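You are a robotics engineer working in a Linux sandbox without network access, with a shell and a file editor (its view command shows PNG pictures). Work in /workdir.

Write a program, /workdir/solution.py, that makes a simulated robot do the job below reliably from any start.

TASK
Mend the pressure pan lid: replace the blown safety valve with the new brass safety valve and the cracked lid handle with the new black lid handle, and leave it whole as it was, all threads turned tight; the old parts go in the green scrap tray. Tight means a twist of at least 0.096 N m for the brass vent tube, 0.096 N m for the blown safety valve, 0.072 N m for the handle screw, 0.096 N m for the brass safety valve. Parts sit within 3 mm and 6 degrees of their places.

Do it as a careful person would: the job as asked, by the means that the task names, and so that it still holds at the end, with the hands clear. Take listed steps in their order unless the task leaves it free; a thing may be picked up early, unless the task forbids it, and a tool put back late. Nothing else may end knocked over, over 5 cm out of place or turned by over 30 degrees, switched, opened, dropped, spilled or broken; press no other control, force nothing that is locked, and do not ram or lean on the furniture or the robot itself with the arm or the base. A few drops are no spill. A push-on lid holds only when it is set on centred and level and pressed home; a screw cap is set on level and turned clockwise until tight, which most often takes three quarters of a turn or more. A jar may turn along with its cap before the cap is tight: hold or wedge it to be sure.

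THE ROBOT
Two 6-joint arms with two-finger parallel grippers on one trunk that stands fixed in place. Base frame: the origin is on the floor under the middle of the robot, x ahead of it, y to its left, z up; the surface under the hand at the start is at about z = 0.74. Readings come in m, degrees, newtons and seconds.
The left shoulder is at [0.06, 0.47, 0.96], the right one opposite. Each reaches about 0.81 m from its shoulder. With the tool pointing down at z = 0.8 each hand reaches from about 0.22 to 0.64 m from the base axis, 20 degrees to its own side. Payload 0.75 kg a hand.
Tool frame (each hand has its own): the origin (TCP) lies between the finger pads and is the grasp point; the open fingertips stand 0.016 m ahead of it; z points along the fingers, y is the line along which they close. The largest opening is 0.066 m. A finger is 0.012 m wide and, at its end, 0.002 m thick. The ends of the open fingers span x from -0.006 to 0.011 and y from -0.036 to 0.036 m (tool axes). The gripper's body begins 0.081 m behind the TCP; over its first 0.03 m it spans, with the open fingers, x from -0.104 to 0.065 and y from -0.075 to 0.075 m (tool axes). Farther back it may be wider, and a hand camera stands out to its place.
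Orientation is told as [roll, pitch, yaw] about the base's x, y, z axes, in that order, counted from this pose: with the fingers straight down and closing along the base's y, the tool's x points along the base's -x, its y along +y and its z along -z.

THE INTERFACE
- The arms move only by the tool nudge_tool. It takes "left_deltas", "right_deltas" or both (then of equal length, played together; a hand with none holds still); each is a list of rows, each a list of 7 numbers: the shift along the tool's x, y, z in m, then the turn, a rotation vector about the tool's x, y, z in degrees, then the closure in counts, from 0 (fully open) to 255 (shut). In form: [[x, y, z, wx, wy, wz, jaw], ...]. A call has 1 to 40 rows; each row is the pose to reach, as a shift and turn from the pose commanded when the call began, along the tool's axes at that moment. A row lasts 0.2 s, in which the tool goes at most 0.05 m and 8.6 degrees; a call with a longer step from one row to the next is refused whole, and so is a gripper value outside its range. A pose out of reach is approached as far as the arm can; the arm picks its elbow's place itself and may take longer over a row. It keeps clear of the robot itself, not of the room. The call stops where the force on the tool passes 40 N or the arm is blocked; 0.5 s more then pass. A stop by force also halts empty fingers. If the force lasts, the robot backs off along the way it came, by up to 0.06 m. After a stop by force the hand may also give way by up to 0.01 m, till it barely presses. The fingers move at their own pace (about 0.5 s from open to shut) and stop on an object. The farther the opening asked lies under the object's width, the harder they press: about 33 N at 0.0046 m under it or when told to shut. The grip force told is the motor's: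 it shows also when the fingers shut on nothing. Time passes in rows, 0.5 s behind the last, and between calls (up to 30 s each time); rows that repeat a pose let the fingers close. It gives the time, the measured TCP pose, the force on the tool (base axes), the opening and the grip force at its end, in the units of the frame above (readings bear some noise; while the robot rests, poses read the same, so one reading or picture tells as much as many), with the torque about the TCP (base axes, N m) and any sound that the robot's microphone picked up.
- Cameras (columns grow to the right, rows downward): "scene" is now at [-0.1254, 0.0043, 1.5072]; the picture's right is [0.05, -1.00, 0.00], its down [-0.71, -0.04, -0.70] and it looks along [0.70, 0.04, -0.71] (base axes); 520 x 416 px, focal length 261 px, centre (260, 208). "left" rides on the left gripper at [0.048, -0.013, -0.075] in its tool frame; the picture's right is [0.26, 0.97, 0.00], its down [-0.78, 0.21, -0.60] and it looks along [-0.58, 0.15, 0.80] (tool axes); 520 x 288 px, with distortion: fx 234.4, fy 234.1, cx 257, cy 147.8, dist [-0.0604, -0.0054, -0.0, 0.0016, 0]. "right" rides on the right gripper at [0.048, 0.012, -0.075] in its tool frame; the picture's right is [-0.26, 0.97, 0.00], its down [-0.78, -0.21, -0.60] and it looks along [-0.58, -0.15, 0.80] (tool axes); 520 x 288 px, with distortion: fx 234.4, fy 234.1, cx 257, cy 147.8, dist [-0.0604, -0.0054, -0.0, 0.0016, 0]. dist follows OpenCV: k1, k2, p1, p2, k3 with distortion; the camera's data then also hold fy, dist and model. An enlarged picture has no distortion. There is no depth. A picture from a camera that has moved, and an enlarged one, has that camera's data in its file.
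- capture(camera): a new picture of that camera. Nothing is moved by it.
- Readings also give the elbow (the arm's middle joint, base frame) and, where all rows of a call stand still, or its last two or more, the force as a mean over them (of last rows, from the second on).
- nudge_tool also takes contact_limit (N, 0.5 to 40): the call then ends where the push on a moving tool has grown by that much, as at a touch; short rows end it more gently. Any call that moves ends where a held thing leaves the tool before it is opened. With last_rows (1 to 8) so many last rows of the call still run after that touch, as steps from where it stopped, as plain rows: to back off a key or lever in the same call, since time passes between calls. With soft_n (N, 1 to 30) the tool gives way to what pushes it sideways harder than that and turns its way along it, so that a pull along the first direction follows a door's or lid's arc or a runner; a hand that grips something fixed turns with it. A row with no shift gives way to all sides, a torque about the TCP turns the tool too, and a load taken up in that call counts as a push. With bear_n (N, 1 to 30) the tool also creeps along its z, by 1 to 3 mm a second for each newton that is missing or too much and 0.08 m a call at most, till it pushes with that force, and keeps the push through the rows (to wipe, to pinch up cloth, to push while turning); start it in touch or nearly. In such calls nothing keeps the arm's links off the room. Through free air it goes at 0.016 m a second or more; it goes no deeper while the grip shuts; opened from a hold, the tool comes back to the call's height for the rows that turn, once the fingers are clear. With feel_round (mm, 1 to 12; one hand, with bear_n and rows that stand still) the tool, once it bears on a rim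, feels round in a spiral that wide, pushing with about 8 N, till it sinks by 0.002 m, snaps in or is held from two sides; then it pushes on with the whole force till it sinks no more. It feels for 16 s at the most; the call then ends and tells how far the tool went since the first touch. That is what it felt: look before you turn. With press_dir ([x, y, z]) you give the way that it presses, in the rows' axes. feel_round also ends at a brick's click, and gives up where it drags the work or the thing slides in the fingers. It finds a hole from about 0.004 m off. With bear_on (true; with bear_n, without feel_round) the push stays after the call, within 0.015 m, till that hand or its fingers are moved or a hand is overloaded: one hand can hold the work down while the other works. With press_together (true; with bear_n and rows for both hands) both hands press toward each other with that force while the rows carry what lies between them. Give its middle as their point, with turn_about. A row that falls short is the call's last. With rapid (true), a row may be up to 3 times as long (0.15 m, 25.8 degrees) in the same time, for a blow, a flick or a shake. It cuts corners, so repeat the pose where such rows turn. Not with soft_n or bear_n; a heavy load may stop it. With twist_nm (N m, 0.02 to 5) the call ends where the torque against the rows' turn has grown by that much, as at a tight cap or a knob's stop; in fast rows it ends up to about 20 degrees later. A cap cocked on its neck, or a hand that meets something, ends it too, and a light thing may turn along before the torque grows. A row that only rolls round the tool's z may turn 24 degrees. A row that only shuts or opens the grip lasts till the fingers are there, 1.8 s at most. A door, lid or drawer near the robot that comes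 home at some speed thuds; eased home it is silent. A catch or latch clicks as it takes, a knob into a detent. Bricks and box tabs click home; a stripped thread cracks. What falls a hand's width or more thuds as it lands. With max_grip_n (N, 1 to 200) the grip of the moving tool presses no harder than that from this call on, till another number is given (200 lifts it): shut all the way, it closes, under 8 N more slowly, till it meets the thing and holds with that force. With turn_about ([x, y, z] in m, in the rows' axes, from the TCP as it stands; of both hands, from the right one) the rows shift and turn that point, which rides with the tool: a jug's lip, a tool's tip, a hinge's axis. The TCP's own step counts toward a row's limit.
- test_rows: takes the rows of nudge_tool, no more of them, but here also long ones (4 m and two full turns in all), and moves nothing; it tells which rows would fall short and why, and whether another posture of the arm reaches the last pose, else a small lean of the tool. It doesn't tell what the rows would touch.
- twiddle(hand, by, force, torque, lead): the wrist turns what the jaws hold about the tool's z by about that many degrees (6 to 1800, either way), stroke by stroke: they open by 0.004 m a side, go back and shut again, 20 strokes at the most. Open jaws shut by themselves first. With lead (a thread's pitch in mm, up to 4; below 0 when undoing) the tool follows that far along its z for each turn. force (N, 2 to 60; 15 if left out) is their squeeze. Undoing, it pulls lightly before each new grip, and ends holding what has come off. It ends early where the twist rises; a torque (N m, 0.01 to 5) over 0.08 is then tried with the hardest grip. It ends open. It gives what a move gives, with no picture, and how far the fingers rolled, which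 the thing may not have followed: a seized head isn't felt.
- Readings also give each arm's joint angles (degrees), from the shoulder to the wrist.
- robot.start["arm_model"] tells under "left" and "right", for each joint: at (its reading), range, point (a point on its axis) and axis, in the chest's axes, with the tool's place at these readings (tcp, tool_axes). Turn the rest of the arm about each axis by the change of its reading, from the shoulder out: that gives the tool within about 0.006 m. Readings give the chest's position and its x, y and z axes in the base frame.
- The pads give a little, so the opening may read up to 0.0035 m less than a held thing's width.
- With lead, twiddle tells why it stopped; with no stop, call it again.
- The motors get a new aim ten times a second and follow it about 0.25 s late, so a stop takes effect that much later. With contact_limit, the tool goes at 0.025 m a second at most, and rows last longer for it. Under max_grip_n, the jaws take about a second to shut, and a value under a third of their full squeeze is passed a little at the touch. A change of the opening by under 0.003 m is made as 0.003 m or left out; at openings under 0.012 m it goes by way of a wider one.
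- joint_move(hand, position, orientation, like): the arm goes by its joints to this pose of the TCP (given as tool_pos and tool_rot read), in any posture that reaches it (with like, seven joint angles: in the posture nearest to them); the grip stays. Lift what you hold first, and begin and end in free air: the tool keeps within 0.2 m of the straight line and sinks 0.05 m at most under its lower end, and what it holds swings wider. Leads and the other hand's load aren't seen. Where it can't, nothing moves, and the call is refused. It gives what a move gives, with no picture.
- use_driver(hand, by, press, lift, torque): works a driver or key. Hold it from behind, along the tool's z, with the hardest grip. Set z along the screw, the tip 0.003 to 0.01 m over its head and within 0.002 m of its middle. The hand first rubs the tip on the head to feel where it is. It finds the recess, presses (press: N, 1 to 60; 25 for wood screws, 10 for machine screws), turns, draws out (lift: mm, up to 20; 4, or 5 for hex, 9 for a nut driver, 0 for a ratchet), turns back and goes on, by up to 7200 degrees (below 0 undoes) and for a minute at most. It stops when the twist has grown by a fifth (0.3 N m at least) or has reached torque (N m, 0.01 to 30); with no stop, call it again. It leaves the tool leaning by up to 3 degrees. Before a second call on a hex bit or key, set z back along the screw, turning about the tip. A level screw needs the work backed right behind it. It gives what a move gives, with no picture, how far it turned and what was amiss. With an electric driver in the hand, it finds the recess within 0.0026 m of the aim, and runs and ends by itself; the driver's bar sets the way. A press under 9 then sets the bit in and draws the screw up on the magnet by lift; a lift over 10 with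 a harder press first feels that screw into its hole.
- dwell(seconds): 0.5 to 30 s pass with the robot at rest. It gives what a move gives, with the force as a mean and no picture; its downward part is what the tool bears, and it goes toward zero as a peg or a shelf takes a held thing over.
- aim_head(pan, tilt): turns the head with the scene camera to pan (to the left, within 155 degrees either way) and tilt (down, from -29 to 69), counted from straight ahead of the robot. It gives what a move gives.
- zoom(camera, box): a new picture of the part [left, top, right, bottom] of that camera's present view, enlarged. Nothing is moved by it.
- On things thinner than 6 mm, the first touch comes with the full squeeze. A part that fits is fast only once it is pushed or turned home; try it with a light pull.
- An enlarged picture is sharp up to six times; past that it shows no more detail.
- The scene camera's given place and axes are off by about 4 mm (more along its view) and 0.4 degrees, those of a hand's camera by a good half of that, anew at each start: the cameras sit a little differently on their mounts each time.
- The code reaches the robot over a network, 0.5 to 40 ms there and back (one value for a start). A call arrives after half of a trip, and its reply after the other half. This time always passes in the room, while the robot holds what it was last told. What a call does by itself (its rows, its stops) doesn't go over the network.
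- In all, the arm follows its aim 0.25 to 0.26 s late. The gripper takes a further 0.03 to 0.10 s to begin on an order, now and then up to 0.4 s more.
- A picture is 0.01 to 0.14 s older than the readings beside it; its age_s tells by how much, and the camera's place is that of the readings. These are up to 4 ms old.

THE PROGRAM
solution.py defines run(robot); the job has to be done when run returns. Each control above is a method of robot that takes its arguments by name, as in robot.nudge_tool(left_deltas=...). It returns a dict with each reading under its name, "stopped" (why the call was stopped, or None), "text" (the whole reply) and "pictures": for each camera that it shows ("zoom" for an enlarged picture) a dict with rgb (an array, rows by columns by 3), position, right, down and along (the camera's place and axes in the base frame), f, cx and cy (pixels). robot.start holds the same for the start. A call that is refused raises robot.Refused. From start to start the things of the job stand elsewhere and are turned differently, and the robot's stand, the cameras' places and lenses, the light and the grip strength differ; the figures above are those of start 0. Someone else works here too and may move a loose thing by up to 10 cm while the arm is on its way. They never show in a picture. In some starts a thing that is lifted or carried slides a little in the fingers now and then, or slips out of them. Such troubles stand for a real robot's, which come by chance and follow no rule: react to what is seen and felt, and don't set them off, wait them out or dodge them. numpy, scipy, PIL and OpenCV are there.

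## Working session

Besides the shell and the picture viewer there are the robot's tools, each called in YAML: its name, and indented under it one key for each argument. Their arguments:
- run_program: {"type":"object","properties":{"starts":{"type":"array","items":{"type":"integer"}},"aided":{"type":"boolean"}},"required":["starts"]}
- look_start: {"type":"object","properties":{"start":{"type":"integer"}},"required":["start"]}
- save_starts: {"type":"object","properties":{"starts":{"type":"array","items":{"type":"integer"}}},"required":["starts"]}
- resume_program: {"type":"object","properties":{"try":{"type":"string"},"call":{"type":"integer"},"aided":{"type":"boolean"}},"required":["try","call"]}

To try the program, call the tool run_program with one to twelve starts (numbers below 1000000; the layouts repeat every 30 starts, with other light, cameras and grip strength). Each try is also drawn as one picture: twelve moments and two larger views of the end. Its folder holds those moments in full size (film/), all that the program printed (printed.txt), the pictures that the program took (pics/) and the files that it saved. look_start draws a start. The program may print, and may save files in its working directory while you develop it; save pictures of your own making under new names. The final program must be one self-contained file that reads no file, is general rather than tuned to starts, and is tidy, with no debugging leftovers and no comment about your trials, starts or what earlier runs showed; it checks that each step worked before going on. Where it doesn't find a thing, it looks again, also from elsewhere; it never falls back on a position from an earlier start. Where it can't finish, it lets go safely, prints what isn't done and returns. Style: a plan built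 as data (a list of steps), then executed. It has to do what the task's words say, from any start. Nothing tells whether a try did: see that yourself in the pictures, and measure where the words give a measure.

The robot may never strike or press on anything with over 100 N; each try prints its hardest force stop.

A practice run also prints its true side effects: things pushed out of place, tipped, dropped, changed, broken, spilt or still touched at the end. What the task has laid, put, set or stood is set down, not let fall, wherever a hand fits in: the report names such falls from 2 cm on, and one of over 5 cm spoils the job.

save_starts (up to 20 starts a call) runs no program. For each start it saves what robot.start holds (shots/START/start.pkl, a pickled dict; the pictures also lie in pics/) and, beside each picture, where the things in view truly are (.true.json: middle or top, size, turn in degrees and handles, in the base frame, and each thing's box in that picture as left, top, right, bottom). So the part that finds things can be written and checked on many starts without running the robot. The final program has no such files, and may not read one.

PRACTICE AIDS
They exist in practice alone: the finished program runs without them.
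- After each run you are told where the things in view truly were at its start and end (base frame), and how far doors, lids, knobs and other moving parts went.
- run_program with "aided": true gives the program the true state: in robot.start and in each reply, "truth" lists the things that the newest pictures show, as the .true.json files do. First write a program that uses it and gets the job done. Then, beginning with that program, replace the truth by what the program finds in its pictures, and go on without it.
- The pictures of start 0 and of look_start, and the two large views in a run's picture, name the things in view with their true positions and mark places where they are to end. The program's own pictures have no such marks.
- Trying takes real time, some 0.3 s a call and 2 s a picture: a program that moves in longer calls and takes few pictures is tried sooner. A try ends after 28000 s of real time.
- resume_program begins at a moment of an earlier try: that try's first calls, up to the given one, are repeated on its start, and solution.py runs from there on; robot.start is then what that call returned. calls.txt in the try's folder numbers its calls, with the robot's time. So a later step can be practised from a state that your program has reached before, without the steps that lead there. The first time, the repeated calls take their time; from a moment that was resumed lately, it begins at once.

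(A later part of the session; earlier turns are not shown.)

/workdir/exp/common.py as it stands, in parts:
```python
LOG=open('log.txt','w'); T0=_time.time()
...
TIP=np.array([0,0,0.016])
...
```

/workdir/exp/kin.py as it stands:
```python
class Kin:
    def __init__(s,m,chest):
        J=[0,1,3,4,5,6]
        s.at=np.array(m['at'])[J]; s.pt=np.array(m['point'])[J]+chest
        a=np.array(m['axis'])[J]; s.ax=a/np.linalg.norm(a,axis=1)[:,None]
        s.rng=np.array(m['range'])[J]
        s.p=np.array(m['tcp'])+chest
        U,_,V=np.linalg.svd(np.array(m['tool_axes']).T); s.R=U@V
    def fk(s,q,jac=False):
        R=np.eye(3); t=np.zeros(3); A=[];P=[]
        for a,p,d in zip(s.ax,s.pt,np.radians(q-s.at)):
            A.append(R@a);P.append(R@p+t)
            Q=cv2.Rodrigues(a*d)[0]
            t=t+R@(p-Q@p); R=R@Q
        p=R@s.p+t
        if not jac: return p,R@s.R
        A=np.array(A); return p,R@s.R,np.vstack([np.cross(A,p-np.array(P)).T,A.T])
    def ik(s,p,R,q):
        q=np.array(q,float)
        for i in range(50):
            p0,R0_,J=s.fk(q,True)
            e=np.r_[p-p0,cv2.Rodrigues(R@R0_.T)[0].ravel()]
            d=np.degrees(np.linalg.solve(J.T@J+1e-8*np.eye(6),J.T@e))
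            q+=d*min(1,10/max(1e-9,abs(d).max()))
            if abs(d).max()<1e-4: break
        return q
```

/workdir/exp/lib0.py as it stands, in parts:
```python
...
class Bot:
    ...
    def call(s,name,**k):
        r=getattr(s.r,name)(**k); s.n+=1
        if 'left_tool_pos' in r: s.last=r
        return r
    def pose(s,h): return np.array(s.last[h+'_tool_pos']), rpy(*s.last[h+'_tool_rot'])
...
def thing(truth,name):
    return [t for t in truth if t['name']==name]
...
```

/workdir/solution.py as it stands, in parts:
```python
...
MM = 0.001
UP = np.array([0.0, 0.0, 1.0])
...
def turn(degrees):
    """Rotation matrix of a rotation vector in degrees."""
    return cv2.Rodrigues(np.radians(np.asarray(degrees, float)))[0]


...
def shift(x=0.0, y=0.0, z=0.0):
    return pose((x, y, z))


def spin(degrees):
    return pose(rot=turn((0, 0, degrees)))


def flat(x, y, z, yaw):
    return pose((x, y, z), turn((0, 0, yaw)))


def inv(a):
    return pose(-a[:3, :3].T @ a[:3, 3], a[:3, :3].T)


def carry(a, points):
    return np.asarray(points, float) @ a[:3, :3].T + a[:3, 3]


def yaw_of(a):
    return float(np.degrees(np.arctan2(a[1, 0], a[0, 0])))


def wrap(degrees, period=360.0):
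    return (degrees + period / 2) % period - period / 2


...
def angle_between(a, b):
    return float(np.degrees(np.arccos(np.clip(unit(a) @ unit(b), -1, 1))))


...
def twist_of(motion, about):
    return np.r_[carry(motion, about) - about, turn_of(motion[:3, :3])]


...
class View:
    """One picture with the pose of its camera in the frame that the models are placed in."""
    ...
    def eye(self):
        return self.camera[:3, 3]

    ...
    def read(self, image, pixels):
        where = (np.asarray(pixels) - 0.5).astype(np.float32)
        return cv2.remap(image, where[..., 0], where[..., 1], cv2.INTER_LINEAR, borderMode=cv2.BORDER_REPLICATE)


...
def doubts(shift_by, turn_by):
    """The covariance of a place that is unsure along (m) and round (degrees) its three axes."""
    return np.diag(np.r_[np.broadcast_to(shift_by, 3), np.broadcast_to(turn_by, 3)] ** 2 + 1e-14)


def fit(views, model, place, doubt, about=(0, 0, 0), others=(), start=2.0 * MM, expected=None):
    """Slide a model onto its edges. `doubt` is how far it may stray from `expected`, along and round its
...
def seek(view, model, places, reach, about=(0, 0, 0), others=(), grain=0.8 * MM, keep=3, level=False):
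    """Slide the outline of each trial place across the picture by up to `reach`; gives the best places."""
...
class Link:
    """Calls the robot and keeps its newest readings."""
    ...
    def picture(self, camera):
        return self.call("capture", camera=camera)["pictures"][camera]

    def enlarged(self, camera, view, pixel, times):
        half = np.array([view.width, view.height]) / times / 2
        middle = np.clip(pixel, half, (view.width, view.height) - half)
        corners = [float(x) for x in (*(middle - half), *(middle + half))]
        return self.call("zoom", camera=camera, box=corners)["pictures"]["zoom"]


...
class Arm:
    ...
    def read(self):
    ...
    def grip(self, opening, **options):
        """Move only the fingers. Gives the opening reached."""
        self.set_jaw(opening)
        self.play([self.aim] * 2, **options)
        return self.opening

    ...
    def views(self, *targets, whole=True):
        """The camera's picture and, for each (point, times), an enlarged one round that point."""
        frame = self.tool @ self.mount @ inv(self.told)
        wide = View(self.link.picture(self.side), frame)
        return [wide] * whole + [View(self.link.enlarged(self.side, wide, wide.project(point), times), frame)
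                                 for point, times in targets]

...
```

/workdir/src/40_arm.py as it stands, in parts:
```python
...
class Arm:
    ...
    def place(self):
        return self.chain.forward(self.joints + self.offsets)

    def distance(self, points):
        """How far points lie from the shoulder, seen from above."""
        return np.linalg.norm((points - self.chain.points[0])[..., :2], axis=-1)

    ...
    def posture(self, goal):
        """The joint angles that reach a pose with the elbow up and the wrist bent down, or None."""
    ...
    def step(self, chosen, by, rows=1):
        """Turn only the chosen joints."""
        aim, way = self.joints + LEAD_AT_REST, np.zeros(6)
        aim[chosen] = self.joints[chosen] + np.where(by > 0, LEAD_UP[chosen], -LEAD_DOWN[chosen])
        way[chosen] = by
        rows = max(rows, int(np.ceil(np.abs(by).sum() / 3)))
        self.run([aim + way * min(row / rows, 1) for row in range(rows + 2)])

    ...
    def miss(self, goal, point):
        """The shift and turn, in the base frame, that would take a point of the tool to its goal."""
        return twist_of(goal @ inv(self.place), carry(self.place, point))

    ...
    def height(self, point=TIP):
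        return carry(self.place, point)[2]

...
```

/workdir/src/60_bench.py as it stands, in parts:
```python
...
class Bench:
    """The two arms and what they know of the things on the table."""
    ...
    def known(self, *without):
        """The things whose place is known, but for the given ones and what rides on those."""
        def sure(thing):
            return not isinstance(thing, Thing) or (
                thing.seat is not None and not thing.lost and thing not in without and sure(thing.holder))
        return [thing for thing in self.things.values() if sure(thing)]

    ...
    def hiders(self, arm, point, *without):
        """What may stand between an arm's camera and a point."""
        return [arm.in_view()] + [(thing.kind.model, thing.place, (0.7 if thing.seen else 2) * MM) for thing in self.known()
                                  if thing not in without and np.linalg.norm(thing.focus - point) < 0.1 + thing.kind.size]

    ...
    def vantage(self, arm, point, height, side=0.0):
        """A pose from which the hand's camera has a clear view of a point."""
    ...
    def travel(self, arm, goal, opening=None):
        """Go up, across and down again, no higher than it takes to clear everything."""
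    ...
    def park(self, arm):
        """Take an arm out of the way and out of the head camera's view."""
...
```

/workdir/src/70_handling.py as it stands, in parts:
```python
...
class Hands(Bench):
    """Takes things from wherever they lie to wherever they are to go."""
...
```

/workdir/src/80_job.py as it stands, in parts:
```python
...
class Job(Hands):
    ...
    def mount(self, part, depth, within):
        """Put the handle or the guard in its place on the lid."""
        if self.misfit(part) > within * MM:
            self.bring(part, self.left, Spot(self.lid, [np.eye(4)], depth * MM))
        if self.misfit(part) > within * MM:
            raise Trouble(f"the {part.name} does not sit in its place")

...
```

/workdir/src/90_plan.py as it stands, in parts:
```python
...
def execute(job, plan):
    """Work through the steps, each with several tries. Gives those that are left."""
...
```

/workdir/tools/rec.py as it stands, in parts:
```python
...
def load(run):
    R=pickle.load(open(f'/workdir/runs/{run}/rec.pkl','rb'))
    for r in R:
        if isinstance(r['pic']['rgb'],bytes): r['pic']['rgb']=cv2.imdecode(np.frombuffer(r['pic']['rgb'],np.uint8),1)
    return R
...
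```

```bash
cd /workdir && ls runs/022_start5/pics | wc -l; ls runs/019_start5/pics | wc -l; du -sh runs/019_start5/rec.pkl runs/015_start5/rec.pkl; mkdir -p exp_old && mv exp/e*.py exp/common.py exp/dev.py exp/kin.py exp/lib0.py exp/blob.py exp_old/ && mkdir -p tools_old && mv tools/an*.py tools_old/
cat > exp/dev.py <<'E'

# ======== dev only
import pickle,time as _time,traceback,base64,builtins
np.set_printoptions(precision=1,suppress=True,linewidth=200)
CALLS=[]; PICS={}; LOOKS=[]; STATES={}; TRUTH={}; BASE=[0]; JOB=[None]; T0=_time.time(); LOG=open('log.txt','w')
def N(): return BASE[0]+len(CALLS)
def P(*a): builtins.print('#%d'%N(),*a,file=LOG); LOG.flush()
def print(*a): builtins.print(*a); P('>>>',*a)
def tw(a,b,about=(0,0,0)): return twist_of(inv(a)@b,np.array(about,float))*[1e3,1e3,1e3,1,1,1]
def note(truth):
    for t in truth or []:
        if 'centre' in t and not(t['name']=='pressure pan lid' and t['centre'][2]>0.84):
            TRUTH.setdefault(t['name'],{})
    for name in {t['name'] for t in truth or [] if 'centre' in t}:
        TRUTH[name]=(N(),[t for t in truth if t['name']==name and 'centre' in t])
TRUE_NAME={'lid':'pressure pan lid','repair tray':'repair tray','scrap tray':'green scrap tray','cracked handle':'cracked lid handle','guard':'steel hand guard','inner screw':'handle screw','outer screw':'handle screw','blown valve':'blown safety valve','new valve':'brass safety valve','new handle':'black lid handle','screwdriver':'cross screwdriver'}
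def true_of(thing):
    n,ts=TRUTH.get(TRUE_NAME[thing.name]) or (0,[])
    if not ts or N()-n>4: return ''
    pts=carry(thing.place,np.vstack([p.points for p in thing.kind.model])); mid=(pts.min(0)+pts.max(0))/2
    t=min(ts,key=lambda t:np.linalg.norm(np.array(t['centre'])-mid))
    return 'TRUE %s y%d t%d'%(' '.join('%d'%round(x*1e3) for x in t['centre']),t['yaw'],t['tilt'])
_call=Link.call
def _spy(s,control,**k):
    try: r=_call(s,control,**k)
    except s.robot.Refused as e: P('REFUSED',control,e); raise
    CALLS.append(dict(control=control,args=k,reply={a:v for a,v in r.items() if a not in('pictures','text')}))
    note(r.get('truth'))
    if r.get('stopped'): P('STOPPED',r['stopped'])
    extra=[l for l in r.get('text','').split('\n') if any(w in l for w in('sound','heard','microph'))]
    if extra: P('SOUND',extra)
    for c,p in r.get('pictures',{}).items():
        if control in('capture','zoom'):
            p['id']=N(); PICS[N()]=dict(p,rgb=cv2.imencode('.jpg',np.asarray(p['rgb']),[cv2.IMWRITE_JPEG_QUALITY,96,cv2.IMWRITE_JPEG_SAMPLING_FACTOR,cv2.IMWRITE_JPEG_SAMPLING_FACTOR_444])[1].tobytes(),cam=k['camera'])
    return r
Link.call=_spy
_vi=View.__init__
def _v(s,picture,camera=None): _vi(s,picture,camera); s.id=picture.get('id')
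View.__init__=_v
def ref(x): return None if x is None else getattr(x,'side',None) or x.name
ARMF=('offsets','doubt','learnt_at','mount','jaw','aim','touching','calibrated')
def state(job):
    return pickle.dumps(dict(call=N(),now={k:v for k,v in job.link.now.items() if k not in('pictures','text','truth','arm_model')},
        arms=[{n:getattr(a,n) for n in ARMF} for a in job.arms],
        things={n:{k:(ref(v) if k in('holder','viewer') else v) for k,v in t.__dict__.items() if k!='kind'} for n,t in job.things.items()},
        job={k:v for k,v in job.__dict__.items() if isinstance(v,(np.ndarray,float,int,str,tuple)) and k not in('arms','bases')}))
def restore(job,blob,now=False):
    S=pickle.loads(blob); by=lambda n: None if n is None else job.things.get(n) or getattr(job,n)
    if now: job.link.now=S['now']
    for a,d in zip(job.arms,S['arms']): a.__dict__.update(d); a.read()
    for n,d in S['things'].items(): job.things[n].__dict__.update({k:(by(v) if k in('holder','viewer') else v) for k,v in d.items()})
    job.__dict__.update(S['job']); return S
def begin_of(robot):
    st={k:v for k,v in robot.start.items() if k not in('pictures','text')}
    st['pictures']={c:dict(p,rgb=np.zeros_like(np.asarray(p['rgb']))[...,:1].astype(bool).astype(np.uint8)) for c,p in robot.start['pictures'].items()}
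    for p in st['pictures'].values(): p['shape']=p.pop('rgb').shape[:2]
    return st
def with_pictures(st):
    return dict(st,pictures={c:dict(p,rgb=np.zeros((*p['shape'],3),np.uint8)) for c,p in st['pictures'].items()})
BEGIN={}
def dump():
    pickle.dump(dict(calls=CALLS,base=BASE[0],looks=LOOKS,states=STATES,begin=BEGIN),open('calls.pkl','wb')); pickle.dump(PICS,open('pics.pkl','wb'))
LAST=[None]
_fa=find_any
def find_any(*a):
    out=_fa(*a); LAST[0]=(out[0].score,out[0].count,out[1]); return out
_sight=Bench.sight
def _s(s,arm,views,base,point,without=None):
    LOOKS.append(dict(n=N(),f='sight',state=state(s),arm=arm.side,views=[(v.id,v.camera) for v in views],thing=base.name,point=point,without=ref(without)))
    old=inv(arm.place)@base.place; about=carry(inv(base.place),point); t=_time.time()
    ok=_sight(s,arm,views,base,point,without); LOOKS[-1].update(after=state(s),score=LAST[0][0])
    P('  sight',arm.side[0],base.name,'%.2f n%d w%d'%LAST[0],tw(old,inv(arm.place)@base.place,about),'offs',arm.offsets,'at %d %d y%.1f'%(*(base.place[:2,3]*1e3).round(),yaw_of(base.place)),true_of(base),'%.1fs'%(_time.time()-t)); return ok
Bench.sight=_s
_refit=Bench.refit
def _r(s,arm,views,thing,slacks):
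    LOOKS.append(dict(n=N(),f='refit',state=state(s),arm=arm.side,views=[(v.id,v.camera) for v in views],thing=thing.name,slacks=slacks))
    old=thing.place; ok=_refit(s,arm,views,thing,slacks); LOOKS[-1].update(after=state(s),score=LAST[0][0])
    fr=arm.place if thing.holder is arm else thing.holder.place if thing.holder else np.eye(4)
    P('  refit',arm.side[0],thing.name,'%.2f n%d w%d'%LAST[0],'moved',twist_of(inv(fr)@thing.place@inv(old)@fr,carry(inv(fr)@old,thing.kind.focus))*[1e3,1e3,1e3,1,1,1],'on',ref(thing.holder),thing.seat[:3,3]*1e3,'y%d t%d'%(yaw_of(thing.seat),angle_between(thing.place[:3,2],UP)),true_of(thing)); return ok
Bench.refit=_r
def logged(cls,name,fmt):
    f=getattr(cls,name)
    def g(s,*a,**k):
        n=N(); out=f(s,*a,**k); P(*fmt(s,out,N()-n,*a,**k)); return out
    setattr(cls,name,g)
logged(Arm,'settle',lambda s,o,n,goal,point=TIP,**k:('    settle',n,s.miss(goal,point)*[1e3,1e3,1e3,1,1,1]))
logged(Arm,'line_up',lambda s,o,n,goal,point=TIP,**k:('    line_up',n,s.miss(goal,point)*[1e3,1e3,1e3,1,1,1]))
logged(Arm,'plumb',lambda s,o,n,level,point=TIP:('    plumb off %.1f'%((s.height(point)-level)*1e3),'F',s.force))
logged(Arm,'sink',lambda s,o,n,level,point=TIP,**k:('    sink',n,'left %.1f'%(o*1e3),'xyz',carry(s.place,point)*1e3,'F',s.force))
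logged(Arm,'grip',lambda s,o,n,opening:('    grip',s.side[0],opening,'%.1f'%(o*1e3),s.link.now[s.side+'_grip_force']))
logged(Arm,'bear',lambda s,o,n,newtons=0:('    bear',newtons,'xyz',carry(s.place,TIP)*1e3,'F',s.force))
logged(Arm,'roll',lambda s,o,n,degrees,pace=23.5,**k:('    roll %.1f'%degrees,k,'q %.1f'%s.joints[5],'T %.3f'%s.torque,'op %.1f'%(s.opening*1e3)))
logged(Arm,'strokes',lambda s,o,n,starts,end:('    strokes',len(starts),'%.0f'%starts[0],end,'xyz',carry(s.place,TIP)*1e3,'F',s.force))
logged(Arm,'calibrate',lambda s,o,n:('calibrated',s.side,s.mount[:3,3]*1e3))
logged(Bench,'travel',lambda s,o,n,arm,goal,opening=None:('   travel',arm.side[0],n,'to',carry(goal,TIP)*1e3,'miss',arm.miss(goal,TIP)*[1e3,1e3,1e3,1,1,1]))
logged(Job,'wrench',lambda s,o,n,part,post,sign,**k:('  wrench',o[0],'along %.1f'%o[1],'wound %d'%part.wound))
logged(Job,'is_free',lambda s,o,n,part,post:('  is_free',o))
def lean(T): return round(angle_between(T[:3,2],-UP))
_seize=Hands.seize
def _sz(s,arm,thing,c):
    T=thing.place@c.grip.tool; P(' TAKE',arm.side,thing.name,'cost %.1f'%c.cost,'lean',lean(T),'open',round(c.opening*1e3),'tip',carry(c.grip.tool,TIP)*1e3,'q',arm.posture(T).round()); _seize(s,arm,thing,c)
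Hands.seize=_sz
_put=Hands.put
def _pt(s,arm,thing,spot,c):
    T=spot.place(c.seat)@inv(thing.seat); P(' PUT',arm.side,thing.name,ref(spot.holder),c.seat[:3,3]*1e3,round(yaw_of(c.seat)),'cost %.1f'%c.cost,'lean',lean(T),'open',round(c.opening*1e3),'q',arm.posture(T).round()); _put(s,arm,thing,spot,c)
Hands.put=_pt
class Halt(Exception): pass
STOP_AT=[None]; MAX_SETBACKS=[99]; DEADLINE=[1e9]
def traced(i,step):
    def skill(job,*a):
        if i==STOP_AT[0] or _time.time()-T0>DEADLINE[0]: raise Halt()
        STATES.setdefault(i,state(job)); P('STEP',i,step.text,'t',job.link.now['t'],'real',round(_time.time()-T0))
        try: step.skill(job,*a)
        except Trouble:
            STATES['t%d'%N()]=state(job); MAX_SETBACKS[0]-=1; dump()
            if MAX_SETBACKS[0]<0: P(traceback.format_exc(limit=-3)); raise Halt()
            raise
    return step._replace(skill=skill)
SAVED=None; FIRST=[0]
def run(robot):
    if SAVED: 
        robot.start.update({k:v for k,v in with_pictures(SAVED['begin']).items() if k in('arm_model','chest position','chest axes','pictures')})
    BEGIN.update(SAVED['begin'] if SAVED else begin_of(robot)); note(robot.start.get('truth'))
    job=JOB[0]=Job(robot)
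    if SAVED: BASE[0]=restore(job,SAVED['state'])['call']
    try:
        extra(job)
        left=execute(job,[traced(i,s) for i,s in enumerate(PLAN)][FIRST[0]:])
        for arm in job.arms: job.park(arm)
        print('left:',[s.text for s in left][:1],'real',round(_time.time()-T0))
    except Halt: print('halted; real',round(_time.time()-T0))
    except Exception: print(traceback.format_exc(limit=-3))
    finally: STATES['end']=state(job); dump()
def extra(job): pass
E
cat > exp/truth.py <<'E'

def _true(name): return TRUTH[name][1][0]
def _scene(job):
    for a in job.arms: job.park(a)
    if not hasattr(job,'wide'):
        job.link.call('aim_head',pan=10,tilt=52); job.wide=View(job.link.picture('scene'))
def locate(s,b):
    _scene(s); s.wide=View(s.link.picture('scene'))
    if b is s.lid:
        w=_true('small whistle weight'); l=[t for t in TRUTH['pressure pan lid'][1] if t['centre'][2]<0.84][0]; b.seat=flat(*w['centre'][:2],TABLE,l['yaw'])
    elif b is s.tray: t=_true('repair tray'); b.seat=flat(*t['centre'][:2],TABLE,wrap(t['yaw']+90,180))
    else: t=_true('green scrap tray'); b.seat=flat(*t['centre'][:2],TABLE,wrap(t['yaw']+90,180))
    s.link.enlarged('scene',s.wide,carry(b.seat,(0.06*(b is s.lid),0,0.02)),0.36); P('located',b.name,b.seat[:3,3],yaw_of(b.seat))
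    b.seat=shift(0.004,-0.003)@b.seat@spin(1); b.lost=False; b.viewer=None
def map_table(s):
    x=s.tray.place[0,3]; s.edges=np.array([[-1,0,x-0.215],[0,1,-s.tray.place[1,3]-0.22],[1,0,-x-0.2]])
    for p in product((0.33,0.56),(0.18,0.38,0.58)): s.link.enlarged('scene',s.wide,np.r_[p,TABLE],0.26)
def search(s,t):
    name=TRUE_NAME[t.name]
    if N()-TRUTH[name][0]>3: _scene(s); s.link.picture('scene')
    others=[o.focus for o in s.known(t) if TRUE_NAME[o.name]==name]
    v=max(TRUTH[name][1],key=lambda v:min([np.linalg.norm(v['centre']-o) for o in others]+[1])); P('search',t.name,v)
    c=np.array(v['centre']); arm=min(s.arms,key=lambda a:a.distance(c)-0.1*(a is s.left))
    for side in (0,70):
        s.travel(arm,s.vantage(arm,c,0.075,side),0.06); V=arm.views(c,0.2,0.1,0.05); LOOKS.append(dict(n=N(),f='search',state=state(s),arm=arm.side,views=[(x.id,x.camera) for x in V],thing=t.name,true=v))
    pts=np.vstack([p.points for p in t.kind.model]); mid=(pts.min(0)+pts.max(0))/2
    tilts=[turn((0,0,v['yaw']+a))@turn((0,v['tilt'],0))@turn((0,0,b)) for a in (range(0,360,15) if v['tilt']>10 else [0]) for b in ((0,30) if t.kind is VALVES else (0,90,180,270) if not t.kind.thread else (0,))]
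    trials=[pose(c-R@mid,R) for R in tilts]; o=s.hiders(arm,c,t)
    fits=[fit(V[1:],t.kind.model,p,doubts((0.008,0.008,0.008),8),mid,o,1.5*MM) for _,p in seek(V[2 if t.kind.thread else 0],t.kind.model,trials,0.018,mid,o,0.6*MM,keep=6)]
    f=max(fits,key=lambda f:f.score); P('found',[round(f.score,2) for f in fits],carry(f.place,mid)*1e3,angle_between(f.place[:3,2],UP))
    t.put(None,f.place); t.lost=False; t.viewer=arm; t.seen=True
Job.locate=locate; Job.map_table=map_table; Job.search=search
E
cat > mk.sh <<'E'
#!/bin/bash
cat src/*.py exp/dev.py "$@" > solution.py; python3 -c "import ast;ast.parse(open('solution.py').read())"
E
cat > res.sh <<'E'
#!/bin/bash
# res.sh run key first files...   builds solution.py with the saved state embedded
run=$1; key=$2; first=$3; shift; shift; shift
python3 - "$run" "$key" "$first" <<'PY'
import pickle,sys,base64
D=pickle.load(open(f'/workdir/runs/{sys.argv[1]}/calls.pkl','rb')); S=D['states']
k=sys.argv[2]; k=int(k) if k.isdigit() else k
print('resume at call',pickle.loads(S[k])['call'])
open('/workdir/exp/blob.py','w').write('SAVED=pickle.loads(base64.b64decode(%r))\nFIRST[0]=%d\n'%(base64.b64encode(pickle.dumps(dict(state=S[k],begin=D['begin']))),int(sys.argv[3])))
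PY
./mk.sh exp/blob.py "$@"
E
echo 'STOP_AT[0]=2; MAX_SETBACKS[0]=2' > exp/opt.py; ./mk.sh exp/truth.py exp/opt.py
```

```text
42
60
4.9M	runs/019_start5/rec.pkl
14M	runs/015_start5/rec.pkl
```

run_program:
  starts: [1,9]
  aided: true

```text
start 1: the program ran to its end; ended at 75 s after 71 calls; force stops 0; side effects: none; picture: runs/023_start1/film.png
truly, at the start (base frame, m): pressure pan lid middle [0.484, 0.082, 0.76], turned -119.0 degrees; black lid handle middle [0.471, 0.443, 0.773], turned 7.0 degrees; steel hand guard middle [0.441, 0.005, 0.801], turned -119.0 degrees; small whistle weight middle [0.489, 0.092, 0.802], turned -119.0 degrees; cracked lid handle middle [0.419, -0.034, 0.769], turned -119.0 degrees; scrap tray top [0.469, -0.243, 0.744], turned -87.0 degrees; green scrap tray middle [0.469, -0.243, 0.755], turned -87.0 degrees; cross screwdriver middle [0.486, 0.317, 0.759], turned 7.0 degrees
truly, at the end (base frame, m): pressure pan lid middle [0.441, 0.142, 0.76], turned -128.0 degrees; black lid handle middle [0.471, 0.443, 0.773], turned 7.0 degrees; steel hand guard middle [0.387, 0.072, 0.801], turned -128.0 degrees; brass vent tube middle [0.448, 0.151, 0.787], turned -128.0 degrees; small whistle weight middle [0.448, 0.151, 0.802], turned -128.0 degrees; handle screw middle [0.395, 0.084, 0.785], turned -128.0 degrees; handle screw middle [0.381, 0.065, 0.785], turned -128.0 degrees; cracked lid handle middle [0.36, 0.038, 0.769], turned -128.0 degrees; scrap tray top [0.469, -0.243, 0.744], turned -87.0 degrees; cross screwdriver middle [0.486, 0.317, 0.759], turned 7.0 degrees; repair tray middle [0.479, 0.379, 0.76], turned -83.0 degrees; green scrap tray middle [0.469, -0.243, 0.755], turned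 -87.0 degrees; pan lid leaflet middle [0.825, 0.055, 0.873], turned -89.0 degrees
halted; real 94

start 9: the program ran to its end; ended at 61 s after 63 calls; force stops 0; side effects: none; picture: runs/023_start9/film.png
truly, at the start (base frame, m): pressure pan lid middle [0.471, 0.181, 0.76], turned -70.0 degrees; black lid handle middle [0.499, 0.513, 0.773], turned -1.0 degrees; steel hand guard middle [0.502, 0.098, 0.801], turned -70.0 degrees; brass vent tube middle [0.467, 0.192, 0.787], turned -70.0 degrees; small whistle weight middle [0.467, 0.192, 0.802], turned -70.0 degrees; brass safety valve middle [0.447, 0.574, 0.749], turned 134.0 degrees; blown safety valve middle [0.483, 0.149, 0.779], turned -70.0 degrees; cracked lid handle middle [0.517, 0.057, 0.769], turned -70.0 degrees; scrap tray top [0.487, -0.151, 0.744], turned -90.0 degrees; green scrap tray middle [0.487, -0.151, 0.755], turned -90.0 degrees; cross screwdriver middle [0.498, 0.386, 0.759], turned -1.0 degrees; repair tray middle [0.499, 0.448, 0.76], turned -91.0 degrees
truly, at the end (base frame, m): pressure pan lid middle [0.411, 0.193, 0.76], turned -94.0 degrees; black lid handle middle [0.499, 0.513, 0.773], turned -1.0 degrees; steel hand guard middle [0.405, 0.104, 0.801], turned -94.0 degrees; small whistle weight middle [0.412, 0.204, 0.802], turned -94.0 degrees; handle screw middle [0.406, 0.118, 0.785], turned -94.0 degrees; handle screw middle [0.404, 0.094, 0.785], turned -94.0 degrees; cracked lid handle middle [0.402, 0.061, 0.769], turned -94.0 degrees; scrap tray top [0.487, -0.151, 0.744], turned -90.0 degrees; green scrap tray middle [0.487, -0.151, 0.755], turned -90.0 degrees; cross screwdriver middle [0.498, 0.386, 0.759], turned -1.0 degrees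; repair tray middle [0.499, 0.448, 0.76], turned -91.0 degrees; pan lid leaflet middle [0.808, 0.135, 0.873], turned -100.0 degrees
halted; real 88
```

```bash
cd /workdir && ls && wc -l src/*.py exp/*.py tools/*.py && cat mk.sh res.sh && ls runs | tail -8
```

```text
exp
exp_old
mk.sh
pics
res.sh
runs
shots
solution.py
src
src_old
start0
tools
tools_old
view
   204 src/10_geom.py
   255 src/20_vision.py
    69 src/30_models.py
   394 src/40_arm.py
   107 src/50_things.py
   181 src/60_bench.py
   258 src/70_handling.py
   213 src/80_job.py
    55 src/90_plan.py
   134 exp/dev.py
     1 exp/opt.py
    32 exp/truth.py
     6 tools/base.py
    51 tools/bundle.py
    21 tools/calls.py
    11 tools/draw.py
    12 tools/layouts.py
    71 tools/mock.py
    18 tools/mont.py
    19 tools/rec.py
  2112 total
#!/bin/bash
cat src/*.py exp/dev.py "$@" > solution.py; python3 -c "import ast;ast.parse(open('solution.py').read())"
#!/bin/bash
# res.sh run key first files...   builds solution.py with the saved state embedded
run=$1; key=$2; first=$3; shift; shift; shift
python3 - "$run" "$key" "$first" <<'PY'
import pickle,sys,base64
D=pickle.load(open(f'/workdir/runs/{sys.argv[1]}/calls.pkl','rb')); S=D['states']
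k=sys.argv[2]; k=int(k) if k.isdigit() else k
print('resume at call',pickle.loads(S[k])['call'])
open('/workdir/exp/blob.py','w').write('SAVED=pickle.loads(base64.b64decode(%r))\nFIRST[0]=%d\n'%(base64.b64encode(pickle.dumps(dict(state=S[k],begin=D['begin']))),int(sys.argv[3])))
PY
./mk.sh exp/blob.py "$@"
017_start5
018_start5
019_start5
020_start5
021_start5
022_start5
023_start1
023_start9
```

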